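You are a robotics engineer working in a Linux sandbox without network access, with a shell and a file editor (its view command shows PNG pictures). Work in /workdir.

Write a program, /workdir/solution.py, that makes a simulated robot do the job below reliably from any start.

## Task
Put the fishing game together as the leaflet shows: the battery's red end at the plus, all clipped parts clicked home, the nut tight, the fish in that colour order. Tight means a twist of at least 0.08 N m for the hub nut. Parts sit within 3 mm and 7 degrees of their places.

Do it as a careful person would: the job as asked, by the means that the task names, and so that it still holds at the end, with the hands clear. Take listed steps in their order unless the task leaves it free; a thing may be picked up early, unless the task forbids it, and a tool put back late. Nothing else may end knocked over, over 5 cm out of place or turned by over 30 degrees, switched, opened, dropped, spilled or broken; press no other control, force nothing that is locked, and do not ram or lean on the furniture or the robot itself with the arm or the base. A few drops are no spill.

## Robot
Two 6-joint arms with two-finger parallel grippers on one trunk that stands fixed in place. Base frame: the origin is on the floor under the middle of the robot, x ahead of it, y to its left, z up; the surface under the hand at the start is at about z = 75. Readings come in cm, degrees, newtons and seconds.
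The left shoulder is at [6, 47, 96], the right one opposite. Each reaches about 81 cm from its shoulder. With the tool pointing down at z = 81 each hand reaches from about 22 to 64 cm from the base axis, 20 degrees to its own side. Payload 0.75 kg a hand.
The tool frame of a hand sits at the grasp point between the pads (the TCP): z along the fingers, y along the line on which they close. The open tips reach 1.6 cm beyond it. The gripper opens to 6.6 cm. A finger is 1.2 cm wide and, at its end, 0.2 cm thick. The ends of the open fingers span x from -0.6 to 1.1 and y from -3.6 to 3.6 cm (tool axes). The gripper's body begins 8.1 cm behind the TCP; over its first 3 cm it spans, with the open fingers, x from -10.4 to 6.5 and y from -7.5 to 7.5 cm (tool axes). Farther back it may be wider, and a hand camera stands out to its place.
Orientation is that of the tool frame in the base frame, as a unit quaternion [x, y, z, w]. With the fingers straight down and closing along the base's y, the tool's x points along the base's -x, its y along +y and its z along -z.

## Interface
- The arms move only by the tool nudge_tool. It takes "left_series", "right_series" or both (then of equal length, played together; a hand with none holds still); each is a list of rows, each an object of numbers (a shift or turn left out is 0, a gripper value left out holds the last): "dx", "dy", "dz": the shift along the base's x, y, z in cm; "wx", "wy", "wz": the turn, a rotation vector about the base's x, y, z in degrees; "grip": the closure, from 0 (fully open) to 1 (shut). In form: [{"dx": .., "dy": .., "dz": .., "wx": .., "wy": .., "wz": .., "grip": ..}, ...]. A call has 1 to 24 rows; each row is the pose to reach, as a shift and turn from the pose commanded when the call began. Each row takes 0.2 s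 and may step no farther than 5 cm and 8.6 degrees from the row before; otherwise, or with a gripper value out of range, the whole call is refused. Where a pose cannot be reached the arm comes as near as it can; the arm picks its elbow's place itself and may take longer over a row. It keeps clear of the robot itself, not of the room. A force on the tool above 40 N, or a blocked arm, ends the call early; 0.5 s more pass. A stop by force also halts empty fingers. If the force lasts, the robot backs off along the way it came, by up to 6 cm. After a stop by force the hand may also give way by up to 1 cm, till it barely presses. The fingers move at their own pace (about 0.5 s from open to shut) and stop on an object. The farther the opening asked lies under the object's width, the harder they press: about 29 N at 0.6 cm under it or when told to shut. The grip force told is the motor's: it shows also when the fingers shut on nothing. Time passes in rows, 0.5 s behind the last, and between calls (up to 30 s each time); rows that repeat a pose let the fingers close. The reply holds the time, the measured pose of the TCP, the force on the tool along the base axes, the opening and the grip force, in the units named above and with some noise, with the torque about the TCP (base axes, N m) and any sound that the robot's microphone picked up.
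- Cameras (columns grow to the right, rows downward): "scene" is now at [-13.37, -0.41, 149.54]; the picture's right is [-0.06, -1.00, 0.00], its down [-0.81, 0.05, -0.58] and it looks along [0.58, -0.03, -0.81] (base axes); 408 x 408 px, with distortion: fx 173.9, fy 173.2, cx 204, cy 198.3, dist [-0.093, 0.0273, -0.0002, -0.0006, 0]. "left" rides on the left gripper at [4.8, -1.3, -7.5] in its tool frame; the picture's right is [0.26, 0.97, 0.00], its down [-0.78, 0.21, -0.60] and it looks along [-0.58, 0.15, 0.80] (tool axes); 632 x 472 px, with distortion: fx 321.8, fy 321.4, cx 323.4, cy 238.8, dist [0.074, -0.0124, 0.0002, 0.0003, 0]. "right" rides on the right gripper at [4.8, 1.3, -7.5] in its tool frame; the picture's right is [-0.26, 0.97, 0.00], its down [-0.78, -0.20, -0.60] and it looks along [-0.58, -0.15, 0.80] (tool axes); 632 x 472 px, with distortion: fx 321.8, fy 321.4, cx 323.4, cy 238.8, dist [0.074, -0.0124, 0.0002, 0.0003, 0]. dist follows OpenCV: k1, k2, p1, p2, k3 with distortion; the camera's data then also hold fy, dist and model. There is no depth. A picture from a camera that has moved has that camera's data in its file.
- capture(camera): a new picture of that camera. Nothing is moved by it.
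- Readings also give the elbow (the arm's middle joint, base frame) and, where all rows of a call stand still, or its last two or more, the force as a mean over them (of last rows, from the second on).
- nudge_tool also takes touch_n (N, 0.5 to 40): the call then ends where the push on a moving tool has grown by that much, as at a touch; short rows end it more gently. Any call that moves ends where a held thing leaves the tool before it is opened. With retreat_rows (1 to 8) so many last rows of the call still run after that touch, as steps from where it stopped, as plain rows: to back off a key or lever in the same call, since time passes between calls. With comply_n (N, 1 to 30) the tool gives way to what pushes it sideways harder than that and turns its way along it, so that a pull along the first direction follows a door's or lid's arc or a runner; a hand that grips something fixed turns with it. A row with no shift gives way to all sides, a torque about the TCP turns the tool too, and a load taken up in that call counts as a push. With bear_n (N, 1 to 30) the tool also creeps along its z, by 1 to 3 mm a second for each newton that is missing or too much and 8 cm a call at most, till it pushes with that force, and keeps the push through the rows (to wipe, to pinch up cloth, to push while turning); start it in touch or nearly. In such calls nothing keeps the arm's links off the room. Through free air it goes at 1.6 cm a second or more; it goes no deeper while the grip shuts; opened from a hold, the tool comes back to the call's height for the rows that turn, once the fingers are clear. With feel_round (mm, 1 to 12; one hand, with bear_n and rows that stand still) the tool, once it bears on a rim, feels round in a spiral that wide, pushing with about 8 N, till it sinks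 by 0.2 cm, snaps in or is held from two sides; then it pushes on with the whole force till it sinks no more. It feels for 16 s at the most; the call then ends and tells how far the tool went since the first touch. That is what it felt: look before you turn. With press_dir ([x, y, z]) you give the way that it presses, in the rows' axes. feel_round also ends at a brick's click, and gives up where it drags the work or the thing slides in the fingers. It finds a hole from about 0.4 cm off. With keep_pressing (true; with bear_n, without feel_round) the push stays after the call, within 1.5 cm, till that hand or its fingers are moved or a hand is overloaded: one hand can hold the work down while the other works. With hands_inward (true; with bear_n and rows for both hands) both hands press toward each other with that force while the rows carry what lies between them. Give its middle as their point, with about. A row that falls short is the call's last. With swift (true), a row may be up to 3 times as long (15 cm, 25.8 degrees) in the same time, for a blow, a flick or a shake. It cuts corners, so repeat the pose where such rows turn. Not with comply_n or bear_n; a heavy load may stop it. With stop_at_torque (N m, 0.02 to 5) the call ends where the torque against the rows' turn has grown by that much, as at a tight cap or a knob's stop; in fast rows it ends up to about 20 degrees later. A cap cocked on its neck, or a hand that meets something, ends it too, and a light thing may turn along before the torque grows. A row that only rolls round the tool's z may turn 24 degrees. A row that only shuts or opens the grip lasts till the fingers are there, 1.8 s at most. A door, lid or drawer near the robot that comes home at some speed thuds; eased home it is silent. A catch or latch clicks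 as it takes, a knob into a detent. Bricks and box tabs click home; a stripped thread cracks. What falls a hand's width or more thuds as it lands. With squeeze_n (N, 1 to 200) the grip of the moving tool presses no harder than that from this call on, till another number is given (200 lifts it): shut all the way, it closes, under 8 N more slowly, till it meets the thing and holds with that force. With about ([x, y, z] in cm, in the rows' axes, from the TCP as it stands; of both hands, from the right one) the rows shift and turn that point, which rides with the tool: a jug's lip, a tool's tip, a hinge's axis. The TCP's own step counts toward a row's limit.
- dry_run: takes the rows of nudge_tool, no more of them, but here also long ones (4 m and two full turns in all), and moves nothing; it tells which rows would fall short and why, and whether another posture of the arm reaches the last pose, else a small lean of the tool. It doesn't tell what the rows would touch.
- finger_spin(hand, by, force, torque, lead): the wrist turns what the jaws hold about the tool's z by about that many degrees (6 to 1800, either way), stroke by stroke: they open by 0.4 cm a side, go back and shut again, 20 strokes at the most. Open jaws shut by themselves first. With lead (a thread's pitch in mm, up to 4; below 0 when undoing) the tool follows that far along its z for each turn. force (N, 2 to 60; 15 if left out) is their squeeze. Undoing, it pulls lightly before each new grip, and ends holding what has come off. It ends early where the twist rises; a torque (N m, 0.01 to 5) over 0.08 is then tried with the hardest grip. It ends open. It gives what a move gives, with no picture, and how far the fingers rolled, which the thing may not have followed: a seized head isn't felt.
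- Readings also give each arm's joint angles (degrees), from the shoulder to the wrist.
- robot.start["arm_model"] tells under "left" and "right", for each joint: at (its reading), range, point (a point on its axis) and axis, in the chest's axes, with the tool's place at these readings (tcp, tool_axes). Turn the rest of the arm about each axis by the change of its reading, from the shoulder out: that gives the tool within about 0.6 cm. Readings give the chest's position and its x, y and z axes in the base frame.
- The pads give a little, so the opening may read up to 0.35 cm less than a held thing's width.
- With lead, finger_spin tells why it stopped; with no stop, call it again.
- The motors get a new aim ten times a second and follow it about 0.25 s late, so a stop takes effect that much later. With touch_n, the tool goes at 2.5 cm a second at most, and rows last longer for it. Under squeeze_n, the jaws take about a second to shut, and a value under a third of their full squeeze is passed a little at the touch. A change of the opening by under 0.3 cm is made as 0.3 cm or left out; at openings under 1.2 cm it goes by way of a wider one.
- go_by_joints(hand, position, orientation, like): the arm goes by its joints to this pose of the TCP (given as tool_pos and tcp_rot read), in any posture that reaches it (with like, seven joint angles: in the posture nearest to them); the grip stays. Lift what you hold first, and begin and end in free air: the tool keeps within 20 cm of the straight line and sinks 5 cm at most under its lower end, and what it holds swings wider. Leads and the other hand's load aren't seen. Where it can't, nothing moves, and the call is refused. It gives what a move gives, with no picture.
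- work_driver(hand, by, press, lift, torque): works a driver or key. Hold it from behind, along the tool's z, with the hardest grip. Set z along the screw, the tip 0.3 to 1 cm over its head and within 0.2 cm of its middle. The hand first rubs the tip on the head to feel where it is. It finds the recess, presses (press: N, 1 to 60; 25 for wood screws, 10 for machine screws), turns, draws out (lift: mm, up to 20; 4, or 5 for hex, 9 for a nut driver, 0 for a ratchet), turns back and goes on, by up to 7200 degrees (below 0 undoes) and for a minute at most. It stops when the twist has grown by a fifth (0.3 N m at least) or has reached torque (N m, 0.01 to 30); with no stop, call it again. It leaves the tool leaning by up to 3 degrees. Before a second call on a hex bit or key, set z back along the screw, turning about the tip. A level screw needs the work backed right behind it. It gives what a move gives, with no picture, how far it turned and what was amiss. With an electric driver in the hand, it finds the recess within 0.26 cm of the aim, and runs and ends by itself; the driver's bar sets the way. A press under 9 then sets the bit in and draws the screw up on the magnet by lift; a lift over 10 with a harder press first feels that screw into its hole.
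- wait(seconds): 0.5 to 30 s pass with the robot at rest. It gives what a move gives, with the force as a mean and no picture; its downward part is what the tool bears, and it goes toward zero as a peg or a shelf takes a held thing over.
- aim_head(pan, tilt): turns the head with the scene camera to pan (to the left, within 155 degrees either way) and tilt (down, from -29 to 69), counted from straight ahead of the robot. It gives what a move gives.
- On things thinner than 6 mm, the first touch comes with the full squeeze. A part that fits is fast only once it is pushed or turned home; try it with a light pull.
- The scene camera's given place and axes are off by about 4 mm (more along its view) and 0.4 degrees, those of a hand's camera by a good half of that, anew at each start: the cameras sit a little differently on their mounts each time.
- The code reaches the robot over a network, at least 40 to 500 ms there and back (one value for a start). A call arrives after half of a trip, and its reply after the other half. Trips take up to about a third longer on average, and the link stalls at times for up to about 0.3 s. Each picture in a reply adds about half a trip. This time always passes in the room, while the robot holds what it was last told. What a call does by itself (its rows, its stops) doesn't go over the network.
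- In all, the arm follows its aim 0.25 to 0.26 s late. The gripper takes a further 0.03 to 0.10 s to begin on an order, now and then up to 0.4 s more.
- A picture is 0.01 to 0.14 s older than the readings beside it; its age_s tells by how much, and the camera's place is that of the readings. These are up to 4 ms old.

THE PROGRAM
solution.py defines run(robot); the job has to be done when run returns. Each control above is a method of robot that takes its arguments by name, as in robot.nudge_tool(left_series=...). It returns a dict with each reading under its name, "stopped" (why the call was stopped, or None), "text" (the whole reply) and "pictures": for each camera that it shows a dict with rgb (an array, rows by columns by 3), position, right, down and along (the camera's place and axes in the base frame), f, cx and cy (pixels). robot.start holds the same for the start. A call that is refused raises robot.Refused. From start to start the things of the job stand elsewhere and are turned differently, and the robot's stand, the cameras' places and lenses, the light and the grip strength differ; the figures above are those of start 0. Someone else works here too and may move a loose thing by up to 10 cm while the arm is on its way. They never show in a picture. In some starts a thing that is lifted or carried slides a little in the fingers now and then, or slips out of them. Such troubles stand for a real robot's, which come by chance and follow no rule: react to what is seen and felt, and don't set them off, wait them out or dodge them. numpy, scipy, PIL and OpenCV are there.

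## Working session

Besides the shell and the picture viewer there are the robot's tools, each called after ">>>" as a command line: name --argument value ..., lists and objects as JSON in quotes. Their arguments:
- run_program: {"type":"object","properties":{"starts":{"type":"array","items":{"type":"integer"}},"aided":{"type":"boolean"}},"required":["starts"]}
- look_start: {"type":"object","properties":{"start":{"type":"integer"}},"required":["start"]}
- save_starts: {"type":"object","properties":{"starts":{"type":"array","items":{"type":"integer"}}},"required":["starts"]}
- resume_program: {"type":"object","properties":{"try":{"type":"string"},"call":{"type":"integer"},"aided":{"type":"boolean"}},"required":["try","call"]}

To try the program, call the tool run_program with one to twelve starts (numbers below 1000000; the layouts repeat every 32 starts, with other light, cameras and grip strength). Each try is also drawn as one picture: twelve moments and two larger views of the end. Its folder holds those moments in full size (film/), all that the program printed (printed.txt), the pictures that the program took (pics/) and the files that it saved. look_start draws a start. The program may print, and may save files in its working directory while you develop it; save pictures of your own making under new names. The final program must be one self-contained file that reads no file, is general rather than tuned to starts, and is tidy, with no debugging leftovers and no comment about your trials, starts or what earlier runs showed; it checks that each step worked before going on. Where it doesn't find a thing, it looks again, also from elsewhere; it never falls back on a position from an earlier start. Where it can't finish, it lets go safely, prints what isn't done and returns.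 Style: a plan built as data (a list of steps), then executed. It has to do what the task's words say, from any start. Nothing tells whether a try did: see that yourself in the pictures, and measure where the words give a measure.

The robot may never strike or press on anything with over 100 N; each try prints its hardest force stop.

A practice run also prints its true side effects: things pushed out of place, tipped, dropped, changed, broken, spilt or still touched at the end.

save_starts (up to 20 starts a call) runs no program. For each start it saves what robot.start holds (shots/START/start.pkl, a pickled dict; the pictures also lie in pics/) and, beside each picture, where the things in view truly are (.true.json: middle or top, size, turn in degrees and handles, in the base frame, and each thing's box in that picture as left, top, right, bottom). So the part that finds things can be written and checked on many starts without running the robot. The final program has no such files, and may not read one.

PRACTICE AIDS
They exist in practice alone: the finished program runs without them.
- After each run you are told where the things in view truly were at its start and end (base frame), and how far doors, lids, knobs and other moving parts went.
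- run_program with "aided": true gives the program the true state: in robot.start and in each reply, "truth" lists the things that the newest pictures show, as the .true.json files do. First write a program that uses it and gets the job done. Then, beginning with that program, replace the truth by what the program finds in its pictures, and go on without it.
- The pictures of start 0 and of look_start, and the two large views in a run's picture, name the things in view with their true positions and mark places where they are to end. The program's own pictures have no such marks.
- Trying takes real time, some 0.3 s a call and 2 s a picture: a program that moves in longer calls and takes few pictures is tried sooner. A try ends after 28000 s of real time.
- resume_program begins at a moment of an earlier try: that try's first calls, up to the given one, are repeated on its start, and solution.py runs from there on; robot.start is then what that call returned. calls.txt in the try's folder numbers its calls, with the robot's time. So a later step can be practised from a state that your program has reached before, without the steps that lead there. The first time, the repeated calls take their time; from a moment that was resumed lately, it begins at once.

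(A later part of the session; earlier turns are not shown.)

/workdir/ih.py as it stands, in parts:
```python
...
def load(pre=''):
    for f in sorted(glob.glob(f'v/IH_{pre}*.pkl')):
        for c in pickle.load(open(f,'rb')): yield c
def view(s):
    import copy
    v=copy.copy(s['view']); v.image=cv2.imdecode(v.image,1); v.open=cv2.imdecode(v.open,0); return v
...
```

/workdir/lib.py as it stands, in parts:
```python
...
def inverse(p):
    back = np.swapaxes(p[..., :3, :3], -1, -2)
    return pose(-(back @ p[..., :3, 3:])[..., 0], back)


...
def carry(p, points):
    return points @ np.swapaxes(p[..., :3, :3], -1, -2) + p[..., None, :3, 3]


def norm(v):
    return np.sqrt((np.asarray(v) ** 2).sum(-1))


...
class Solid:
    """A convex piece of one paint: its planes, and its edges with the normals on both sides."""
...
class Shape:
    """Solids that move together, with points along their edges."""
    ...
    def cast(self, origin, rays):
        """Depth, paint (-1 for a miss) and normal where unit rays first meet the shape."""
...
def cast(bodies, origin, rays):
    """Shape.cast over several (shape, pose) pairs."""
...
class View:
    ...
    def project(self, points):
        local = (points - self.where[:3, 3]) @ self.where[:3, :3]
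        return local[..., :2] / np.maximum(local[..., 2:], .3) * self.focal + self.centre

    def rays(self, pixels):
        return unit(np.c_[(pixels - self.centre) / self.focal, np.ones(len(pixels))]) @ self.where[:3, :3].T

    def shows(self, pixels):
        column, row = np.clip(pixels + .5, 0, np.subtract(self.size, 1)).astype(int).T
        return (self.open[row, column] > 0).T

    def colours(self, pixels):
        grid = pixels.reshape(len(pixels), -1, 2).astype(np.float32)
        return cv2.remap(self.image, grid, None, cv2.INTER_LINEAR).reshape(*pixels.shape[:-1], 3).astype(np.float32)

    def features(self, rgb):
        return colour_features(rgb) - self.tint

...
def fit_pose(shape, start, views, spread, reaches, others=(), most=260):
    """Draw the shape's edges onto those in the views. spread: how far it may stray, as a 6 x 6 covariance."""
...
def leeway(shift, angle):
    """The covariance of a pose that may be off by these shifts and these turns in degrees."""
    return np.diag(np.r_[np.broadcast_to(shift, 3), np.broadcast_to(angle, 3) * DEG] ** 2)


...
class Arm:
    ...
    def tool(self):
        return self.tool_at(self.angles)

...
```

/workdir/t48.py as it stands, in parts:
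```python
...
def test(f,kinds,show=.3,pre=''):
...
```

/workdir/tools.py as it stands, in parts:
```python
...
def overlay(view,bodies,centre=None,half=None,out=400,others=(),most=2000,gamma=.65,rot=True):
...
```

```bash
cd /workdir; cat src/f_bench.py; python3 t48.py motor
```

```text
# ---------------------------------------------------------------- the bench

PARKED = np.array([0, -25, 95, 0, 100, 0]) * DEG
# Looks: x and y of the target, turn from the arm's bearing, lean, sway, distance. The left arm mirrors the first set.
BASE_LOOKS = [(0, -3, -40, 0, 0, 30), (0, -6, 15, -15, 0, 26), (-2, -4, 70, 0, 15, 23), (-4, -4, 125, -20, 0, 22),
              (0, -4, 30, 25, -15, 22), (2, 0, -20, 30, 15, 25), (-4, -3, -75, 15, -15, 21),
              (-6, -2, -125, -15, 0, 22), (-10, -4, -40, -35, 0, 22)]
SIDE_LOOKS = {'right': [(-13, -22, -45, -10, 0, 25), (-14, -36, -20, -10, 0, 24), (-8, -30, -15, -10, 0, 23),
                        (3, -34, -80, -40, 0, 23), (22, -33, 35, -40, 0, 22), (2, -38, 100, 20, 0, 30)],
              'left': [(-18, 6, -10, -10, 0, 30), (-16, 12, -40, -10, 0, 24), (-8, 40, -100, 15, 0, 29),
                       (-14, 28, 30, -20, 0, 22), (0, 30, 65, -40, 0, 25), (-16, 20, 90, -10, 0, 22)]}
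# Turn, lean and sway of the looks round one thing.
ROUND_LOOKS = [(-60, 0, -15), (0, -20, 0), (60, 0, 15)]
# Parts whose pose is hard to tell from afar.
FICKLE = 'cog', 'nut', 'motor'
UNKNOWN = Shape([box((-18, 28), (-55, 50), (0, 6), WOOD)], 20)
TABLE_TOP = np.array([-20, -54, 0]), np.array([32, 54, 9])


def find_base(shot):
    """The robot's pose in the work frame, roughly, from a picture of the head's camera."""
    view = View(shot, camera_pose(shot))
    xs, ys = np.arange(10, 90, .5), np.arange(-45, 45, .5)
    plane = np.stack(np.meshgrid(xs, ys, [75 + BASE_TOP], indexing='ij'), -1)[:, :, 0]
    features = view.features(view.colours(view.project(plane)))
    blue, label = likeness(features, BLUE), likeness(features, LABEL)
    patch = np.stack(np.meshgrid(*[np.arange(-20, 20.1, .5)] * 2, [0], indexing='ij'), -1)[:, :, 0]
    best = (.45, None)
    for yaw in np.arange(-30, 31, 3) * DEG:
        local = patch @ turn(Z * yaw)
        inside, near = ((abs(local[..., :2]) < half).all(-1) for half in ([10.4, 13.5], [14, 17]))
        sticker = (abs(local[..., :2] - [-5.5, -9]) < [1.5, 3.5]).all(-1)
        score = (cv2.filter2D(blue, -1, inside / inside.sum() - (near & ~inside) / (near & ~inside).sum())
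                 + cv2.filter2D(label, -1, .2 * sticker / sticker.sum()))
        row, column = np.unravel_index(score.argmax(), score.shape)
        if score.max() > best[0]:
            best = score.max(), inverse(pose((xs[row], ys[column], 75), turn(Z * yaw)))
    return best[1]


class Bench:
    """The two arms, and what they know of the things on the table."""

    def __init__(self, robot, wanted):
        self.robot, self.wanted, self.parts = robot, wanted, []
        stand = self.find_stand()
        self.arms = [Arm(robot, name, stand) for name in ('right', 'left')]
        self.fixed = [(BOARD, np.eye(4)), (BASE, np.eye(4)), (FITTINGS, np.eye(4))]
        self.ground = Terrain(self.fixed + [(CLUTTER, np.eye(4)), (PLATFORM, stand)])

    def find_stand(self):
        """Where the robot stands. If the base is not seen at once, the arms make way and the head looks about."""
        stand = find_base(self.robot.start['pictures']['scene'])
        for pan, tilt in ((0, 52), (15, 45), (-15, 45), (0, 62)):
            if stand is not None:
                break
            for name in ('right', 'left'):
                arm = Arm(self.robot, name, np.eye(4))
                arm.follow(arm.paced([arm.angles, PARKED]))
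            self.robot.aim_head(pan=pan, tilt=tilt)
            stand = find_base(self.robot.capture(camera='scene')['pictures']['scene'])
        if stand is None:
            raise Trouble('the base of the game is not to be seen')
        return stand

    def terrain(self, *without):
        return Terrain([part.body for part in self.parts if part not in without], self.ground)

    def cover(self):
        """The terrain, with room for the parts that have not been found."""
        return Terrain([(UNKNOWN, np.eye(4))] * bool(self.missing()), self.terrain())

    def missing(self):
        return list((Counter(self.wanted) - Counter(part.kind for part in self.parts)).elements())

    def around(self, part):
        """What may hide the part or lie behind it."""
        return self.fixed + [other.body for other in self.parts
                             if other is not part and norm(other.place - part.place) < 14]

    def park(self, arm):
        if abs(arm.angles - PARKED).max() > 3 * DEG:
            arm.travel(PARKED, self.cover())

    def make_way(self, arm):
        self.park(self.arms[arm is self.arms[0]])

    def look(self, arm, looks, height=2):
        """Take pictures, one for each look that the arm can reach."""
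        self.make_way(arm)
        terrain = self.cover()
        for x, y, yaw, lean, sway, distance in looks:
            target = np.array([x, y, height])
            angles = arm.viewpoint(target, arm.bearing(target) + yaw * DEG, lean * DEG, distance, terrain, sway * DEG)
            if angles is not None:
                arm.travel(angles, terrain, opening=WIDEST)
                yield arm.picture()

    def look_round(self, point, distance):
        arm = min(self.arms, key=lambda arm: norm(arm.frame[:3, 3] - point))
        return list(self.look(arm, [(*point[:2], *look, distance) for look in ROUND_LOOKS], point[2]))

    def check_base(self, view):
        """Tune the arm's errors on the base, as far as the picture shows it."""
        count = len(view.arm.sightings)
        spread, reaches = ((leeway(4, 5), (60, 30, 15, 8, 4, 3)) if count < 3 else
                           (leeway(1.5, 2), (30, 15, 8, 4, 3)) if count < 7 else (leeway(.5, .8), (8, 4, 3)))
        fit = fit_pose(BASE, np.eye(4), [view], spread, reaches, self.fixed[::2], 500)
        print(view.arm.name[0], round(fit.score, 2), end='; ', file=LOG)
        if fit.score > .2:
            view.arm.sight(view, fit)

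    def find_tint(self, arm, views):
        """A camera's colour cast, by the board's wood."""
        pixels = np.stack(np.meshgrid(np.arange(10., 630, 20), np.arange(10., 470, 20)), -1).reshape(-1, 2)
        samples = [view.colours(pixels)[view.shows(pixels) & (paint == WOOD)] for view in views
                   for _, paint, _ in [cast(self.fixed, view.where[:3, 3], view.rays(pixels))]]
        arm.tint[:2] = np.median(colour_features(np.concatenate(samples)), 0)[:2] - [.165, -.33]

    def survey(self, turn_by):
        """Pictures of the whole table. They also tune an arm that has not seen enough of the base yet."""
        views = []
        for arm in self.arms:
            mirror = np.array([1, 0, -1, 1, -1, 1] if arm.name == 'left' else [1] * 6)
            looks = np.r_[BASE_LOOKS * mirror, SIDE_LOOKS[arm.name]] + [0, 0, turn_by, 0, 0, 0]
            tuning, own = not arm.tuned, []
            for view in self.look(arm, looks):
                own.append(view)
                if tuning:
                    self.check_base(view)
            if tuning and arm.tuned:
                for view in own:
                    arm.place(view)
                self.find_tint(arm, own)
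            views += own * arm.tuned
        return views

    def look_closer(self, one):
        """What close pictures show at and about a part that was sighted."""
        mark, reach = carry(one.where, one.kind.mark[None])[0], np.array([one.kind.marks.radius + 3] * 2 + [4])
        views = self.look_round(mark, 15 + one.kind.span)
        near = sightings(self.missing(), views, mark - reach, mark + reach, self.fixed, self.parts)
        if views and not any(other.kind is one.kind and other.score > SURE for other in near):
            near.append(sighting(one.kind, [one.where], views, self.around(one)))
        for other in near:
            if other.kind is one.kind and one.score > SURE and norm(other.place - one.place) < .6:
                other.score = max(other.score, (other.score + one.score) / 2)
        print('closer', one.kind.name, one.place.round(1), round(one.score, 2), len(views), [(p.kind.name, p.place.round(1).tolist(), round(float(p.score), 2)) for p in near if p.score > .15], file=LOG)
        DEBUG('closer', one, views)
        return near

    def spot(self, views, low, high):
        """Add the missing parts that these views show in a box. Doubtful and small ones get a closer look first."""
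        seen, likely = sightings(self.missing(), views, low, high, self.fixed, self.parts), []
        self.parts += [one for one in pick(seen, self.missing(), self.parts, SURE) if one.kind.name not in FICKLE]
        for _ in range(3):
            for one in pick(seen, self.missing(), self.parts, .15):
                if pick([one], self.missing(), self.parts, 0):
                    near = self.look_closer(one)
                    self.parts += pick(near, self.missing(), self.parts, SURE)
                    seen, likely = [other for other in seen if norm(other.place - one.place) > 2], likely + near
        self.parts += pick(likely, self.missing(), self.parts, .27)
        DEBUG('stock', self, views)

    def take_stock(self, kinds, near=None):
        """Find the missing parts of these kinds: about where one was last, then all over the table, and again from
        elsewhere."""
        if near is not None:
            near = np.r_[near[:2], 2]
            self.spot(self.look_round(near, 32), *np.clip([near - 14, near + 14], *TABLE_TOP))
        for turn_by in (0, 35, -35):
            if set(kinds) & set(self.missing()) or not all(arm.tuned for arm in self.arms):
                self.spot(self.survey(turn_by), *TABLE_TOP)
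        if not all(arm.tuned for arm in self.arms):
            raise Trouble('the hand cameras do not see the base')


motor 98 err [0.11 0.3  1.12] xy [0.08 0.23 1.03] tilt [ 1.5  5.6 16.8] first prior [0.14 0.25 0.4 ] score [0.24 0.39 0.47]
    033_start1 204 0 err [-0.06 -0.05 -0.13] 8 prior [-0.07  0.1  -0.08] 0 [0.48 0.37] at [-0. -7.  5.] 
    033_start3 147 0 err [-0.07 -0.14 -0.45] 7 prior [-0.02  0.1  -0.04] 2 [0.46 0.52] at [ 0. -7.  5.] 
    034_start13 145 0 err [ 0.11  1.03 -0.44] 11 prior [0.21 0.13 0.11] 0 [0.21 0.39] at [ 1. -1.  6.] nobase
    035_start85 161 0 err [-0.05 -0.38 -0.12] 9 prior [0.04 0.06 0.07] 1 [0.37 0.45] at [-0. -7.  5.] nobase
    035_start85 173 1 err [-0.06 -0.26 -0.26] 5 prior [-0.1  -0.38 -0.23] 11 [0.37 0.34] at [-0. -7.  5.] nobase
    035_start85 185 2 err [-0.02 -0.22 -0.39] 17 prior [-0.03 -0.21 -0.31] 18 [0.41 0.44] at [-0. -7.  5.] nobase
    036_start117 165 0 err [-0.   -0.48 -0.29] 11 prior [ 0.01  0.04 -0.03] 0 [0.4  0.48] at [-0. -7.  5.] nobase
    036_start117 178 1 err [-0.1  -0.4  -0.44] 12 prior [-0.11 -0.39 -0.38] 13 [0.41 0.38] at [-0. -7.  5.] nobase
    036_start117 189 2 err [-0.12 -0.44 -0.46] 13 prior [-0.1  -0.43 -0.41] 13 [0.43 0.37] at [-0. -7.  5.] nobase
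    036_start99 159 1 err [ 0.01 -0.16 -0.4 ] 1 prior [ 0.05 -0.24 -0.05] 3 [0.4  0.47] at [-0. -7.  5.] 
    036_start99 169 2 err [-0.07 -0.3  -0.77] 4 prior [-0.02 -0.13 -0.42] 1 [0.43 0.51] at [-0. -7.  4.] 
```

```bash
cd /workdir; cat tools.py | head -70; cat snap.py; cat ed.py; cat build.py
```

```text
import os
os.environ.setdefault('OPENBLAS_NUM_THREADS','1')
import pickle,sys,time
import lib
from lib import *
from mont import grid,plot
np.set_printoptions(precision=3,suppress=True,linewidth=170)
def overlay(view,bodies,centre=None,half=None,out=400,others=(),most=2000,gamma=.65,rot=True):
    if centre is None: A=np.array([[1.,0,0],[0,1,0]]); size=view.size
    else:
        u=view.project(np.array(centre,float)); d=norm(np.array(centre)-view.where[:3,3]); s=out/(2*half*view.focal[0]/d); A=np.array([[s,0,out/2-s*u[0]],[0,s,out/2-s*u[1]]]); size=(out,out)
    im=cv2.warpAffine(view.image,A,size,flags=cv2.INTER_CUBIC); im=(im/255.)**gamma; im=np.ascontiguousarray((im/max(np.percentile(im,99.5),.3)).clip(0,1)*255).astype(np.uint8)
    for shape,where in bodies:
        o=view.outline(shape,where,others,most)
        for p in o.pixels@A[:,:2].T+A[:,2]: cv2.circle(im,(int(round(p[0])),int(round(p[1]))),0 if centre is None else 1,(255,0,255),-1)
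    return im
def oldviews(idx=None):
    import kin
    V=pickle.load(open('/workdir/v/VB.pkl','rb')); MK=cv2.imread('/workdir/v/mask.png',0); MK={'left':MK[:,:632],'right':MK[:,632:]}; out=[]
    for h,p,C in (V if idx is None else [V[i] for i in idx]):
        v=View(p,C); v.open&=(cv2.remap(MK[h],straightening(*v.focal,*v.centre,tuple(p['dist']),v.size),None,0)>0).astype(np.uint8); v.hand=h; out.append(v)
    return out
def fit_shape(builder,p0,items,sig=.1,iters=4,reach=3,free=None,pose_sig=(.3,5)):
    """items: list of [pose, views]; refines the parameters and the poses together"""
    from scipy.spatial import cKDTree
    p0=np.array(p0,float); p=p0.copy(); n=len(p); free=range(n) if free is None else free
    for it in range(iters):
        H=np.eye(n)/sig**2; g=(p0-p)/sig**2; res=[]
        for item in items:
            S=builder(p,*item[2:]); alt={k:builder(p+.02*np.eye(n)[k],*item[2:]) for k in free}
            item[0]=fit_pose(S,item[0],item[1],leeway(*pose_sig),(reach+2,reach,reach),most=600).where; J=[];r=[];w=[]
            for v in item[1]:
                o=v.outline(S,item[0],(),900)
                if len(o.points)<5: continue
                off,ev=v.search(o,reach); pull=ev*np.exp(-.5*(off/(reach/2))**2); k=pull.argmax(1); i=np.arange(len(k)); Jp=np.zeros((len(k),n))
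                key=lambda q:np.c_[q.points*10,np.abs(q.across)*3]
                for j,A in alt.items():
                    a=v.outline(A,item[0],(),5000); d,m=cKDTree(key(a)).query(key(o)); dd=((a.pixels[m]-o.pixels)*a.across[m]).sum(1)*np.sign((a.across[m]*o.across).sum(1))/.02
                    Jp[:,j]=np.where((d<2)&(abs(dd)<1.6*v.focal[0]/norm(o.points-v.where[:3,3])),dd,0)
                J.append(np.c_[Jp,v.slopes(o,item[0][:3,3])]); r.append(off[i,k]); w.append(pull[i,k]*o.weights)
            J,r,w=map(np.concatenate,(J,r,w)); A=(J.T*w)@J; b=(J.T*w)@r; A[n:,n:]+=np.linalg.inv(leeway(*pose_sig)); K=A[:n,n:]@np.linalg.inv(A[n:,n:])
            H+=A[:n,:n]-K@A[n:,:n]; g+=b[:n]-K@b[n:]; res.append(np.sqrt((w*r*r).sum()/w.sum()))
        p+=np.linalg.solve(H,g)
    print('p',p,'\n sd',np.sqrt(np.diag(np.linalg.inv(H))),'rms',np.round(res,2)); return p
OFFS={0:(0,0),11:(0,0),12:(0,0),1:(0,15),13:(0,15),2:(10,0),3:(15,-5),4:(10,5),7:(10,5),5:(5,10),6:(0,5),8:(10,10),17:(10,10),9:(5,5),14:(5,5),16:(5,5),19:(5,5),21:(5,5),10:(-5,0),15:(0,-5),18:(-5,10),20:(0,10)}
def origin(s): return np.array([41.3+OFFS[s%32][0],-5+OFFS[s%32][1],75])
def survey(s):
    b,T,scene=pickle.load(open(f'/workdir/v/S{s}.pkl','rb'))
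    for v in b.views: v.image=cv2.imdecode(v.image,1); v.open=cv2.imdecode(v.open,0)
    b.fixed=[(BOARD,np.eye(4)),(BASE,np.eye(4)),(FITTINGS,np.eye(4))]
    for t in T: t['p']=np.array(t['centre'])-origin(s)
    if not hasattr(b.arms[0],'tint'):
        for a in b.arms: a.tint=np.zeros(3,np.float32)
        for v in b.views: v.tint=v.arm.tint
        for a in b.arms: b.find_tint(a,[v for v in b.views if v.arm is a])
    return b,T,scene
SURVEYS=[1,2,4,5,7,8,10,13,15,16,18,20]
def ortho(views,x,y,z,hx,hy,res=.04,ruler=1):
    """median top view; image up = +x, left = +y"""
    xs=np.arange(x+hx,x-hx,-res); ys=np.arange(y+hy,y-hy,-res); out=[]
    for i in range(0,len(xs),40):
        P=np.stack(np.meshgrid(xs[i:i+40],ys,[z],indexing='ij'),-1)[:,:,0]; S=[np.full(P.shape,999,np.int16)]
        for v in views:
            u=v.project(P); m=v.shows(u)&(((P-v.where[:3,3])@v.where[:3,2])>3)
            if not m.any(): continue
            c=v.colours(u).astype(np.int16); c[~m]=999; S.append(c)
        S=np.sort(np.array(S),0); n=(S<999).sum(0); out.append(np.take_along_axis(S,(n//2)[None],0)[0])
    im=np.ascontiguousarray(np.concatenate(out).clip(0,255).astype(np.uint8))
    for a in np.arange(np.ceil((x-hx)/ruler)*ruler,x+hx,ruler):
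        r=int(round((x+hx-a)/res)); cv2.line(im,(0,r),(6,r),(255,0,255)); cv2.putText(im,f'{a:g}',(8,r+3),0,.3,(255,0,255))
"""offline access to what a dev run recorded"""
from tools import *
import rec
lib.LOG=sys.stdout; lib.DEBUG=lambda *a:''
class Run:
    def __init__(s,name):
        s.name=name; s.L=rec.load(name); s.S=rec.load(name,'snap.pkl')
    def of(s,tag): return [x for x in s.S if x['tag']==tag]
    def views(s,x):
        out=[]
        for n,where,tint,mask in x['views']:
            _,k,r=s.L[n]; v=View(rec.unpack(r)['pictures'][k['camera']],where,tint); v.open=cv2.imdecode(mask,0); v.n=n; out.append(v)
        return out
    def parts(s,P):
        out=[]
        for name,where,placed,clicked,score in P:
            p=Part(KINDS[name],where,score); p.placed,p.clicked=placed,clicked; out.append(p)
        return out
    def truth(s,x):
        T={}
        for n in [v[0] for v in x.get('views',[])] or [x['n']]:
            for t in s.L[n][2].get('truth') or []:
                if t['name'] in TRUE: T[t['name'],tuple(np.round(t['centre']))]=(TRUE[t['name']],np.array(t['centre'])-x['o'],t['tilt'])
        return list(T.values())
    def job(s,x):
        class R:
            start=rec.unpack(s.L[0][2]); Refused=Trouble
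            go_by_joints=staticmethod(lambda **k:s.L[0][2])
        j=Job(R,[KINDS[p[0]] for p in x['parts']]); j.parts=s.parts(x['parts'])
        for a,(e,stand,q) in zip(j.arms,x['arms']): a.stand=stand; a.set_errors(e); a.angles=q
        return j
FIXED=[(BOARD,np.eye(4)),(BASE,np.eye(4)),(FITTINGS,np.eye(4))]
def sub(p,*pairs):
    p='/workdir/src/'+p; s=open(p).read()
    for a,b in zip(pairs[::2],pairs[1::2]):
        assert s.count(a)==1,(s.count(a),a)
        s=s.replace(a,b)
    open(p,'w').write(s)
def between(p,a,b,new):
    p='/workdir/src/'+p; s=open(p).read(); i=s.index(a); j=s.index(b,i) if b else len(s)
    open(p,'w').write(s[:i]+new+s[j:])
"""build.py : lib.py (with the development lines) and final.py (without them)"""
import glob,re,ast
s=''.join(open(f).read() for f in sorted(glob.glob('/workdir/src/*.py'))).rstrip()+'\n'
open('/workdir/lib.py','w').write(s)
L=[l for l in s.splitlines() if not re.match(r'\s*(print\(.*file=LOG\)|DEBUG\(.*\))$',l)]
f='\n'.join(L)+'\n'
assert 'LOG' not in f and 'DEBUG' not in f
tree=ast.parse(f); open('/workdir/final.py','w').write(f)
for i,l in enumerate(L):
    if len(l)>120: print('long',i+1,l)
loads={n.id for n in ast.walk(tree) if isinstance(n,ast.Name) and isinstance(n.ctx,ast.Load)}|{n.attr for n in ast.walk(tree) if isinstance(n,ast.Attribute) and isinstance(n.ctx,ast.Load)}
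for n in ast.walk(tree):
    names=[n.name] if isinstance(n,(ast.FunctionDef,ast.ClassDef)) else [n.id] if isinstance(n,ast.Name) and isinstance(n.ctx,ast.Store) else [n.attr] if isinstance(n,ast.Attribute) and isinstance(n.ctx,ast.Store) else []
    for x in names:
        if x not in loads and x not in('_','__init__','run'): print('unused',x,n.lineno)
    if isinstance(n,ast.FunctionDef):
        own={m.id for m in ast.walk(n) if isinstance(m,ast.Name) and isinstance(m.ctx,ast.Load)}
        for x in [m.id for m in ast.walk(n) if isinstance(m,ast.Name) and isinstance(m.ctx,ast.Store)]+[a.arg for a in n.args.args]:
            if x not in own and x not in('_','self'): print('unused in',n.name,x)
```

```bash
cd /workdir; cat > t49.py <<'E'
"""t49.py kind run:n ... : overlays prior / fit"""
from t48 import *
def show(f,sel,fn='v/ih.png'):
    ims=[]
    for c in load():
        if not any(c['run']==r and any(s['n']==n for s in c['seq']) for r,n in sel): continue
        kind=KINDS[c['kind']]; held=c['held']
        for s in c['seq']:
            v=view(s); prior=s['tool']@held; others=FIXED+[(KINDS[n].shape,w) for n,w in c['others'] if norm(w[:3,3]-prior[:3,3])<14]
            fit,sc=f(kind,s['tool'],held,v,others); held=inverse(s['tool'])@fit.where
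            if (c['run'],s['n']) in sel:
                ims+=[overlay(v,[],prior[:3,3],2.8,300,gamma=1),overlay(v,[(kind.shape,prior)],prior[:3,3],2.8,300,others),overlay(v,[(kind.shape,fit.where)],prior[:3,3],2.8,300,others)]
    rows=[np.concatenate((ims+[ims[0]*0]*6)[i:i+6],1) for i in range(0,len(ims),6)]
    cv2.imwrite(fn,np.concatenate(rows)[...,::-1])
if __name__=='__main__':
    show(old,[(a.split(':')[0],int(a.split(':')[1])) for a in sys.argv[1:]])
E
python3 t49.py 033_start1:204 033_start3:147 034_start13:145 035_start85:161 036_start117:165 036_start99:159
```

```text
(no output)
```

View /workdir/v/ih.png

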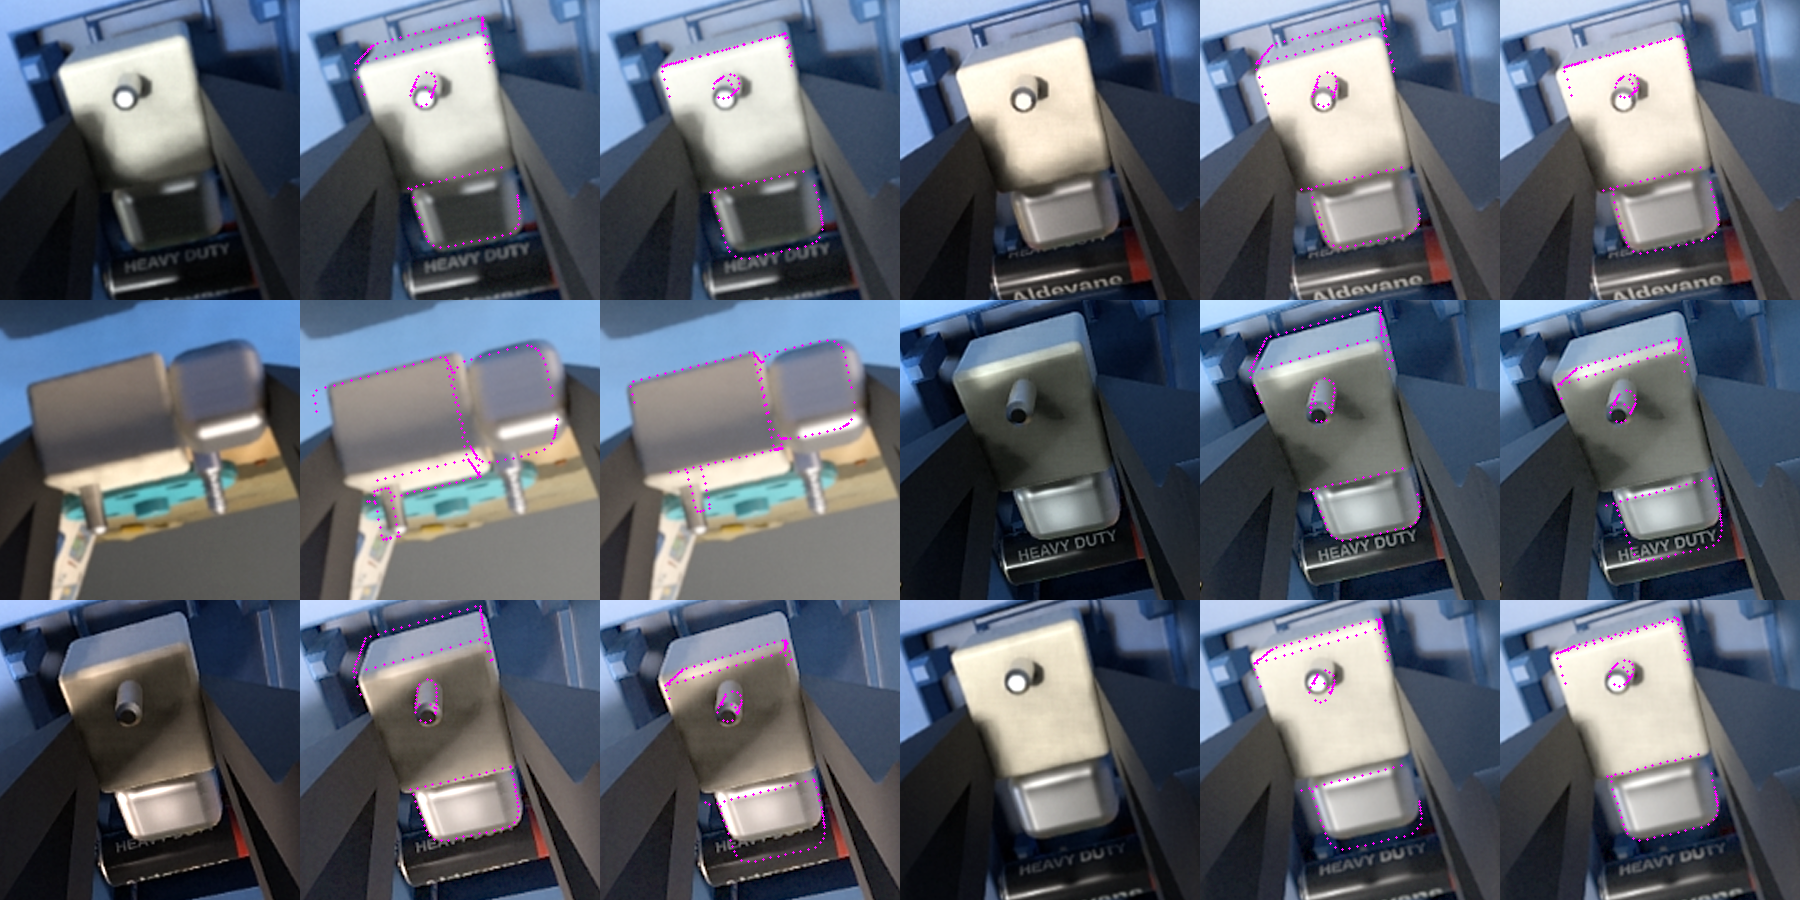

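```bash
cd /workdir; cat src/a_geometry.py
```

```text
"""Put the fishing game together with two soft arms.

The hand cameras find the parts by fitting their shapes to the pictures, and tune each arm's errors on the game's base.
PLAN, at the end of this file, lists the steps; each is checked, and tried again if it went wrong.
Lengths are in cm, angles in radians unless said otherwise, and poses are 4 x 4 matrices.
"""
import itertools
from collections import Counter, namedtuple
from functools import cached_property, lru_cache

import cv2
import numpy as np
from scipy.ndimage import gaussian_filter, maximum_filter
from scipy.optimize import least_squares
from scipy.spatial import ConvexHull
from scipy.spatial.transform import Rotation

cv2.setNumThreads(1)
DEG = np.pi / 180
X, Y, Z = np.eye(3)


class Trouble(Exception):
    """A step did not go as it should."""


class Lost(Trouble):
    """Trying again won't help."""


# ---------------------------------------------------------------- poses

def turn(vector):
    return cv2.Rodrigues(np.asarray(vector, float))[0]


def turn_vector(rotation):
    return Rotation.from_matrix(rotation).as_rotvec()


def pose(place=(0, 0, 0), rotation=np.eye(3)):
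    out = np.zeros(np.shape(rotation)[:-2] + (4, 4))
    out[..., :3, :3], out[..., :3, 3], out[..., 3, 3] = rotation, place, 1
    return out


def inverse(p):
    back = np.swapaxes(p[..., :3, :3], -1, -2)
    return pose(-(back @ p[..., :3, 3:])[..., 0], back)


def twisted(twist):
    return pose(twist[:3], turn(twist[3:]))


def gap(a, b):
    """The shift and the turn that lead from pose b to pose a."""
    twist = turn_vector(a[..., :3, :3] @ np.swapaxes(b[..., :3, :3], -1, -2))
    return np.concatenate([a[..., :3, 3] - b[..., :3, 3], twist], -1)


def shifted(p, shift):
    place = p[..., :3, 3] + shift
    return pose(place, np.broadcast_to(p[..., :3, :3], place.shape + (3,)))


def spun(p, vector, pivot=None):
    """The pose turned about a point, by default its own origin."""
    pivot = p[:3, 3] if pivot is None else pivot
    rotation = turn(vector)
    return pose(pivot + rotation @ (p[:3, 3] - pivot), rotation @ p[:3, :3])


def carry(p, points):
    return points @ np.swapaxes(p[..., :3, :3], -1, -2) + p[..., None, :3, 3]


def norm(v):
    return np.sqrt((np.asarray(v) ** 2).sum(-1))


def unit(v):
    return v / np.maximum(norm(v), 1e-12)[..., None]


def angle_between(a, b):
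    return np.arccos(np.clip((unit(a) * unit(b)).sum(-1), -1, 1))


def swing(a, b):
    """The smallest turn that takes direction a to direction b."""
    axis = np.cross(a, b)
    if norm(axis) < 1e-9:
        axis = np.cross(a, [.6, .8, .01])
    return unit(axis) * angle_between(a, b)


def heading(angle):
    return np.stack([np.cos(angle), np.sin(angle), np.zeros_like(angle)], -1)


# ---------------------------------------------------------------- shapes

class Solid:
    """A convex piece of one paint: its planes, and its edges with the normals on both sides."""

    def __init__(self, points, paint):
        self.paint = paint
        hull = ConvexHull(points)
        self.corners = hull.points[hull.vertices]
        self.planes = np.unique(hull.equations.round(6), axis=0)
        self.centre = (self.corners.min(0) + self.corners.max(0)) / 2
        self.radius = norm(self.corners - self.centre).max()
        face, corner = np.nonzero(hull.neighbors > np.arange(len(hull.neighbors))[:, None])
        normals = np.stack([hull.equations[face, :3], hull.equations[hull.neighbors[face, corner], :3]], 1)
        ends = hull.points[hull.simplices[face[:, None], (corner[:, None] + [1, 2]) % 3]]
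        bent = angle_between(normals[:, 0], normals[:, 1]) > 1e-3
        self.ends, self.normals = ends[bent], normals[bent]


def box(xs, ys, zs, paint):
    return Solid(list(itertools.product(xs, ys, zs)), paint)


def ring_points(profile, sides):
    around = heading(np.arange(sides) * 2 * np.pi / sides)
    return np.concatenate([around * radius + Z * height for height, radius in profile])


def lathe(profile, paint, at=(0, 0, 0), sides=28):
    """A solid of revolution from (height, radius) pairs."""
    return Solid(ring_points(profile, sides) + at, paint)


def disc(radius, height, paint, at=(0, 0, 0)):
    return lathe([(height - .01, radius), (height + .004, radius)], paint, at)


class Shape:
    """Solids that move together, with points along their edges."""

    def __init__(self, solids, spacing=.15):
        self.solids = solids
        self.corners = np.concatenate([s.corners for s in solids])
        self.radius, self.size = norm(self.corners).max(), np.ptp(self.corners, axis=0)
        self.centres = np.array([s.centre for s in solids])
        self.radii = np.array([s.radius for s in solids])
        ends = np.concatenate([s.ends for s in solids])
        counts = np.floor(norm(ends[:, 1] - ends[:, 0]) / spacing + np.random.default_rng(0).random(len(ends)))
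        edge = np.repeat(np.arange(len(ends)), counts.astype(int))
        share = (np.arange(len(edge)) - np.searchsorted(edge, edge) + .5) / counts[edge]
        span = ends[edge, 1] - ends[edge, 0]
        self.points, self.tangents = ends[edge, 0] + span * share[:, None], unit(span)
        self.normals = np.concatenate([s.normals for s in solids])[edge]
        self.creased = angle_between(self.normals[:, 0], self.normals[:, 1]) > 40 * DEG

    def contains(self, points, margin=0):
        return np.any([(points @ s.planes[:, :3].T + s.planes[:, 3] < margin).all(-1) for s in self.solids], 0)

    def scatter(self, deepest, farthest):
        """Points spread evenly between two distances from the surface."""
        low, high = self.corners.min(0) - farthest, self.corners.max(0) + farthest
        points = np.random.default_rng(0).uniform(low, high, (3000, 3))
        return points[self.contains(points, farthest) & ~self.contains(points, deepest)][:200]

    @cached_property
    def inner(self):
        return self.scatter(-9, 0)

    def cast(self, origin, rays):
        """Depth, paint (-1 for a miss) and normal where unit rays first meet the shape."""
        depth, paint, normal = np.full(len(rays), np.inf), np.full(len(rays), -1), np.zeros((len(rays), 3))
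        centres = self.centres - origin
        near = (centres @ rays.T) ** 2 > ((centres ** 2).sum(1) - self.radii ** 2)[:, None]
        for solid, chosen in zip(self.solids, near):
            chosen = np.flatnonzero(chosen)
            if len(chosen):
                slope = rays[chosen] @ solid.planes[:, :3].T + 1e-12
                reach = -(solid.planes[:, :3] @ origin + solid.planes[:, 3]) / slope
                entries = np.where(slope < 0, reach, 0)
                face = entries.argmax(1)
                entry = entries[np.arange(len(face)), face]
                hit = (entry > 0) & (entry < depth[chosen]) & (entry < np.where(slope > 0, reach, np.inf).min(1))
                chosen = chosen[hit]
                depth[chosen], paint[chosen], normal[chosen] = entry[hit], solid.paint, solid.planes[face[hit], :3]
        return depth, paint, normal


def cast(bodies, origin, rays):
    """Shape.cast over several (shape, pose) pairs."""
    depth, paint, normal = np.full(len(rays), np.inf), np.full(len(rays), -1), np.zeros((len(rays), 3))
    for shape, where in bodies:
        rotation = where[:3, :3]
        d, p, n = shape.cast((origin - where[:3, 3]) @ rotation, rays @ rotation)
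        nearer = d < depth
        depth[nearer], paint[nearer], normal[nearer] = d[nearer], p[nearer], n[nearer] @ rotation.T
    return depth, paint, normal
```

```bash
cd /workdir; cat > t50.py <<'E'
"""colours of the motor's faces in hand"""
from t48 import *
F={'top':[],'side':[],'can':[],'shaft':[]}
for c in load():
    if c['kind']!='motor': continue
    s=c['seq'][0]; v=view(s); w=s['tool']@c['held']
    if norm(w[:3,3]-s['true'][0])>.2: continue
    px=v.project(w[:3,3])+np.stack(np.meshgrid(*[np.arange(-120,121,2.)]*2),-1).reshape(-1,2); px=px[v.shows(px)]
    d,p,n=cast([(MOTOR,w)],v.where[:3,3],v.rays(px)); ok=p>=0; px,d,p,n=px[ok],d[ok],p[ok],n[ok]
    loc=carry(inverse(w),v.where[:3,3]+v.rays(px)*d[:,None]); f=v.features(v.colours(px))
    inner=((abs(loc-[0,.815,-.455])<np.array([1.09,1.185,.895])-.3).sum(1)==2)&(p==CREAM)
    top=inner&(loc[:,2]>.4)&(norm(loc[:,:2]-[0,1.44])>.6); side=inner&(loc[:,2]<.4)
    out=[c['run'],w[:3,3].round(0)]
    for k,m in(('top',top),('side',side),('can',(p==STEEL)&(loc[:,1]<-.5))):
        if m.sum()>10: F[k].append(np.median(f[m],0)); out+=[k,np.median(f[m],0).round(2)]
    print(*out)
E
python3 t50.py | cut -c1-150
```

```text
033_start1 [-0. -7.  5.] top [ 0.02 -0.07  5.35] side [-0.14  0.2   4.93] can [-0.03 -0.    3.71]
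033_start10 [-0. -7.  6.] top [ 0.   -0.07  3.86] side [-0.05  0.02  3.82] can [-0.03  0.04  3.91]
033_start3 [ 0. -7.  6.] top [ 0.02 -0.07  5.47] side [-0.11  0.17  5.13] can [-0.    0.    4.82]
033_start32 [ 1. -2.  7.] top [ 0.02 -0.02  5.44] side [-0.02  0.04  4.73] can [0.02 0.02 5.43]
033_start32 [-0. -7.  6.] top [ 0.01 -0.08  3.83] side [ 0.01 -0.07  3.73] can [-0.05  0.03  3.66]
033_start4 [-13. -12.   5.] top [ 0.01 -0.07  5.45] side [ 0.07 -0.17  4.81] can [-0.01  0.02  4.99]
033_start4 [-0. -7.  6.] top [ 0.02 -0.09  4.31] side [ 0.02 -0.11  4.01] can [-0.02  0.02  3.92]
033_start50 [ 1. -1.  7.] top [ 0.01 -0.06  5.42] side [-0.02  0.08  4.81] can [-0.01  0.03  4.94]
033_start50 [ 0. -7.  5.] top [ 0.02 -0.11  3.77] side [-0.11  0.15  4.2 ] can [ 0.02 -0.02  4.19]
033_start7 [-0. -7.  5.] top [ 0.02 -0.06  5.49] side [-0.18  0.25  5.06] can [-0.01  0.01  4.62]
034_start11 [ 2. -2.  7.] top [-0.02  0.04  4.43] side [ 0.02 -0.08  4.68] can [-0.04  0.04  4.15]
034_start11 [ -6. -10.   7.] top [ 0.01 -0.04  5.52] side [ 0.03 -0.08  4.83] can [-0.02  0.02  5.5 ]
034_start11 [-0. -7.  5.] top [ 0.01 -0.08  4.1 ] side [-0.03 -0.02  3.84] can [-0.03  0.02  4.05]
034_start13 [-0. -7.  5.] top [ 0.02 -0.1   3.71] side [-0.18  0.21  4.2 ] can [ 0.   -0.    4.52]
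034_start14 [ 0. -7.  5.] top [ 0.02 -0.08  4.14] side [-0.13  0.2   4.74] can [-0.    0.02  4.66]
034_start17 [-0. -7.  6.] top [ 0.02 -0.03  5.57] can [ 0.02 -0.03  5.56]
034_start19 [ 0. -7.  6.] top [ 0.02 -0.09  4.1 ] side [-0.13  0.18  4.79] can [-0.02  0.02  4.44]
034_start21 [-13.  -3.   5.] top [ 0.08 -0.17  4.52] side [-0.   -0.07  4.07] can [-0.02  0.    4.2 ]
034_start21 [-0. -7.  5.] top [ 0.02 -0.08  4.25] side [-0.12  0.18  4.75] can [-0.01  0.02  4.8 ]
034_start6 [-5. -3.  7.] top [-0.    0.02  4.3 ] side [ 0.   -0.08  3.81] can [-0.05  0.05  3.81]
034_start6 [ -6. -10.   7.] top [-0.01  0.05  5.57] side [ 0.04 -0.11  5.07] can [-0.01  0.04  5.56]
034_start9 [ -6. -10.   7.] top [ 0.03 -0.05  5.09] side [ 0.03 -0.07  5.18] can [-0.01  0.03  4.91]
034_start9 [ -6. -10.   7.] top [0.   0.03 5.56] side [ 0.09 -0.14  4.27] can [ 0.08 -0.11  4.71]
034_start9 [ 0. -7.  6.] top [ 0.02 -0.08  4.27] side [ 0.02 -0.03  3.99] can [-0.03  0.02  3.76]
035_start66 [-5. -3.  7.] top [ 0.01 -0.01  4.72] side [ 0.03 -0.09  4.74] can [-0.03  0.02  4.09]
035_start66 [ -6. -10.   7.] top [ 0.   -0.06  4.59] side [ 0.02 -0.03  4.16] can [0.02 0.02 4.24]
035_start66 [-0. -7.  5.] top [ 0.03 -0.09  4.35] side [-0.16  0.23  4.83] can [-0.01  0.01  4.7 ]
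035_start69 [-0. -7.  5.] top [ 0.03 -0.06  5.49] can [-0.    0.01  5.24]
035_start72 [ -6. -10.   7.] top [ 0.01 -0.08  5.33] side [ 0.07 -0.14  4.23] can [ 0.06 -0.07  4.52]
035_start72 [-0. -7.  6.] top [ 0.   -0.05  5.34] can [-0.   -0.01  5.24]
035_start77 [ 1. -2.  7.] top [ 0.01 -0.06  5.44] side [-0.08  0.16  4.17] can [-0.07  0.24  4.51]
035_start77 [ 0. -7.  6.] top [ 0.02 -0.09  4.19] side [ 0.03 -0.09  3.77] can [-0.01 -0.01  3.99]
035_start78 [ -6. -10.   7.] top [ 0.01 -0.05  4.7 ] side [ 0.01 -0.03  4.14] can [0.03 0.01 4.13]
035_start78 [-0. -7.  5.] top [ 0.02 -0.09  4.23] side [-0.16  0.21  4.76] can [-0.01  0.01  4.88]
035_start80 [ -6. -10.   7.] top [-0.02 -0.05  5.54] side [ 0.03 -0.03  4.89] can [-0.    0.01  5.09]
035_start82 [ 1. -1.  7.] top [ 0.03 -0.06  5.5 ] side [-0.    0.02  5.02] can [-0.01  0.01  5.4 ]
035_start82 [ 0. -7.  5.] top [ 0.05 -0.11  4.5 ] side [ 0.05 -0.14  4.15] can [-0.   -0.01  4.2 ]
035_start83 [ -6. -10.   7.] side [ 0.04 -0.1   4.56] can [0.02 0.01 4.33]
035_start83 [-0. -7.  6.] top [ 0.01 -0.07  3.93] side [-0.11  0.18  4.83] can [-0.02  0.03  4.34]
035_start85 [-13.  -3.   5.] top [ 0.05 -0.14  4.75] side [ 0.   -0.08  4.22] can [-0.02  0.01  4.36]
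035_start85 [ -6. -10.   7.] top [0.01 0.   5.4 ] side [ 0.01 -0.03  4.88] can [0.01 0.01 5.33]
035_start85 [ 0. -7.  6.] top [ 0.01 -0.08  4.09] side [-0.15  0.19  4.88] can [-0.01  0.01  4.66]
036_start100 [-13. -12.   5.] top [ 0.02 -0.08  5.43] side [ 0.06 -0.1   4.77] can [-0.01  0.01  4.96]
036_start100 [ 0. -7.  6.] top [ 0.   -0.06  4.14] side [-0.04  0.    3.7 ] can [-0.05  0.06  3.79]
036_start106 [ 0. -7.  6.] top [ 0.01 -0.08  3.85] side [ 0.03 -0.1   3.46] can [-0.02 -0.01  3.74]
036_start111 [ 0. -7.  6.] top [ 0.02 -0.08  4.35] side [ 0.03 -0.09  3.83] can [-0.02  0.02  3.93]
036_start115 [-0. -7.  6.] top [ 0.02 -0.09  4.01] side [-0.12  0.18  4.61] can [-0.01  0.02  4.6 ]
036_start117 [-13.  -3.   5.] top [ 0.06 -0.12  5.08] side [ 0.04 -0.11  4.61] can [-0.01  0.    4.42]
036_start117 [ -6. -10.   7.] top [-0.02 -0.06  5.47] side [0.01 0.   4.93] can [-0.02  0.03  5.17]
036_start117 [-0. -7.  6.] top [ 0.01 -0.07  3.72] side [-0.18  0.24  4.69] can [-0.01  0.02  4.8 ]
036_start72 [ -6. -10.   7.] top [ 0.01 -0.08  5.4 ] side [ 0.08 -0.16  4.27] can [ 0.09 -0.11  4.57]
036_start72 [-0. -7.  6.] top [ 0.01 -0.05  5.29] can [-0.   -0.02  5.23]
036_start98 [-5. -3.  7.] top [ 0.02 -0.03  4.94] side [ 0.02 -0.09  4.84] can [-0.03  0.01  4.3 ]
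036_start98 [-0. -7.  6.] top [ 0.02 -0.08  4.33] side [-0.15  0.22  4.89] can [-0.    0.01  5.07]
036_start99 [ -6. -10.   7.] top [ 0.   -0.04  4.66] side [-0.02  0.01  4.42] can [0.01 0.02 4.15]
036_start99 [-0. -7.  5.] top [ 0.03 -0.07  5.27] side [-0.16  0.22  4.91] can [-0.01  0.02  4.8 ]
```

```bash
cd /workdir; cat > t51.py <<'E'
"""candidates for the motor's model and the in-hand hypotheses"""
from t48 import *
import t48
lib.PAINTS=np.r_[lib.PAINTS,np.array([(-.17,.22,.1,-.18,.045,3.6,5.6)],np.float32)]; SH=len(lib.PAINTS)-1
can=MOTOR.solids[1]; shaft=MOTOR.solids[2]
M={'old':MOTOR,
 'shade':Shape([box((-1.09,1.09),(-.37,2),(-1.35,.44),SH),can,shaft]),
 'slab':Shape([box((-1.09,1.09),(-.37,2),(-1.35,.43),SH),can,shaft,Solid([(x,y,z) for x in(-1.08,1.08) for y in(-.36,1.99) for z in(.42,.435)],CREAM)]),
 'slab3':Shape([box((-1.09,1.09),(-.37,2),(-1.35,.43),SH),can,shaft,shaft,shaft,Solid([(x,y,z) for x in(-1.08,1.08) for y in(-.36,1.99) for z in(.42,.435)],CREAM)]),
 'shade3':Shape([box((-1.09,1.09),(-.37,2),(-1.35,.44),SH),can,shaft,shaft,shaft]),
}
class F:
    def __init__(s,m,S,margins): s.m,s.S,s.margins=m,S,margins
    def __call__(s,kind,tool,held,v,others):
        axes=np.kron(np.eye(2),tool[:3,:3]); shape=M[s.m] if kind.name=='motor' else kind.shape
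        fits=[fit_pose(shape,tool@held,[v],axes@sp@axes.T,re,others) for sp,re in s.S]
        k=np.argmax([f.score-m for f,m in zip(fits,s.margins)])
        return fits[k],[f.score for f in fits]
A,B=(leeway([.15,.04,.06],[2,5,2]),(16,8,4,3)),(leeway([.4,.06,.5],[4,20,4]),(30,16,8,4,3))
T=(leeway([.12,.04,.06],[2,2,2]),(8,4,3))
if __name__=='__main__':
    for m in M:
        print('==',m); test(F(m,(A,B),(0,.06)),['motor'],.4)
E
python3 t51.py 2>&1 | cut -c1-170
```

```text
== old
motor 98 err [0.11 0.3  1.12] xy [0.08 0.23 1.03] tilt [ 1.5  5.6 16.8] first prior [0.14 0.25 0.4 ] score [0.24 0.39 0.47]
    033_start1 204 0 err [-0.06 -0.05 -0.13] 8 prior [-0.07  0.1  -0.08] 0 [0.48 0.37] at [-0. -7.  5.] 
    033_start3 147 0 err [-0.07 -0.14 -0.45] 7 prior [-0.02  0.1  -0.04] 2 [0.46 0.52] at [ 0. -7.  5.] 
    034_start13 145 0 err [ 0.11  1.03 -0.44] 11 prior [0.21 0.13 0.11] 0 [0.21 0.39] at [ 1. -1.  6.] nobase
    035_start85 161 0 err [-0.05 -0.38 -0.12] 9 prior [0.04 0.06 0.07] 1 [0.37 0.45] at [-0. -7.  5.] nobase
    035_start85 185 2 err [-0.02 -0.22 -0.39] 17 prior [-0.03 -0.21 -0.31] 18 [0.41 0.44] at [-0. -7.  5.] nobase
    036_start117 165 0 err [-0.   -0.48 -0.29] 11 prior [ 0.01  0.04 -0.03] 0 [0.4  0.48] at [-0. -7.  5.] nobase
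    036_start117 178 1 err [-0.1  -0.4  -0.44] 12 prior [-0.11 -0.39 -0.38] 13 [0.41 0.38] at [-0. -7.  5.] nobase
    036_start117 189 2 err [-0.12 -0.44 -0.46] 13 prior [-0.1  -0.43 -0.41] 13 [0.43 0.37] at [-0. -7.  5.] nobase
    036_start99 159 1 err [ 0.01 -0.16 -0.4 ] 1 prior [ 0.05 -0.24 -0.05] 3 [0.4  0.47] at [-0. -7.  5.] 
    036_start99 169 2 err [-0.07 -0.3  -0.77] 4 prior [-0.02 -0.13 -0.42] 1 [0.43 0.51] at [-0. -7.  4.] 
== shade
motor 98 err [0.1  0.17 0.52] xy [0.06 0.14 0.51] tilt [1.  2.2 3.5] first prior [0.14 0.25 0.4 ] score [0.29 0.41 0.6 ]
    034_start13 145 0 err [ 0.1   0.5  -0.07] 2 prior [0.21 0.13 0.11] 0 [0.26 0.34] at [ 1. -2.  7.] nobase
    035_start82 115 0 err [-0.01  0.34 -0.38] 3 prior [ 0.21  0.19 -0.01] 2 [0.38 0.45] at [-5. -3.  6.] nobase
== slab
motor 98 err [0.09 0.15 1.39] xy [0.06 0.14 1.2 ] tilt [ 1.   3.1 21.9] first prior [0.14 0.25 0.4 ] score [0.31 0.47 0.62]
    034_start13 145 0 err [ 0.12  1.01 -0.43] 11 prior [0.21 0.13 0.11] 0 [0.28 0.51] at [ 1. -1.  6.] nobase
    034_start21 291 0 err [ 0.28  0.33 -0.78] 14 prior [ 0.24  0.12 -0.09] 2 [0.35 0.42] at [ 0. -7.  5.] nobase
    035_start77 138 0 err [ 0.05  1.2  -0.7 ] 22 prior [-0.    0.13  0.02] 1 [0.32 0.49] at [ 1. -1.  6.] nobase
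    036_start98 217 0 err [-0.04 -0.07 -0.14] 8 prior [-0.14 -0.15 -0.06] 1 [0.54 0.59] at [-0. -7.  5.] nobase
== slab3
motor 98 err [0.09 0.16 1.22] xy [0.06 0.13 1.13] tilt [ 1.1  2.9 10.9] first prior [0.14 0.25 0.4 ] score [0.31 0.43 0.58]
    034_start13 145 0 err [ 0.18  0.96 -0.42] 11 prior [0.21 0.13 0.11] 0 [0.28 0.41] at [ 1. -1.  6.] nobase
    034_start21 291 0 err [ 0.15  0.11 -0.42] 7 prior [ 0.24  0.12 -0.09] 2 [0.3  0.36] at [ 0. -7.  5.] nobase
    035_start77 138 0 err [ 0.12  1.12 -0.46] 11 prior [-0.    0.13  0.02] 1 [0.31 0.44] at [ 1. -1.  6.] nobase
    036_start108 173 0 err [-0.16 -0.11 -0.01] 8 prior [-0.22 -0.07  0.01] 1 [0.32 0.38] at [-0. -7.  5.] nobase
    036_start98 217 0 err [-0.01 -0.05 -0.21] 10 prior [-0.14 -0.15 -0.06] 1 [0.5  0.58] at [-0. -7.  5.] nobase
== shade3
motor 98 err [0.09 0.16 1.24] xy [0.06 0.14 1.15] tilt [ 1.1  2.4 10.7] first prior [0.14 0.25 0.4 ] score [0.26 0.38 0.57]
    035_start77 138 0 err [ 0.12  1.14 -0.46] 11 prior [-0.    0.13  0.02] 1 [0.29 0.35] at [ 1. -1.  6.] nobase
    036_start108 173 0 err [-0.15 -0.11 -0.01] 8 prior [-0.22 -0.07  0.01] 1 [0.27 0.25] at [-0. -7.  5.] nobase
```

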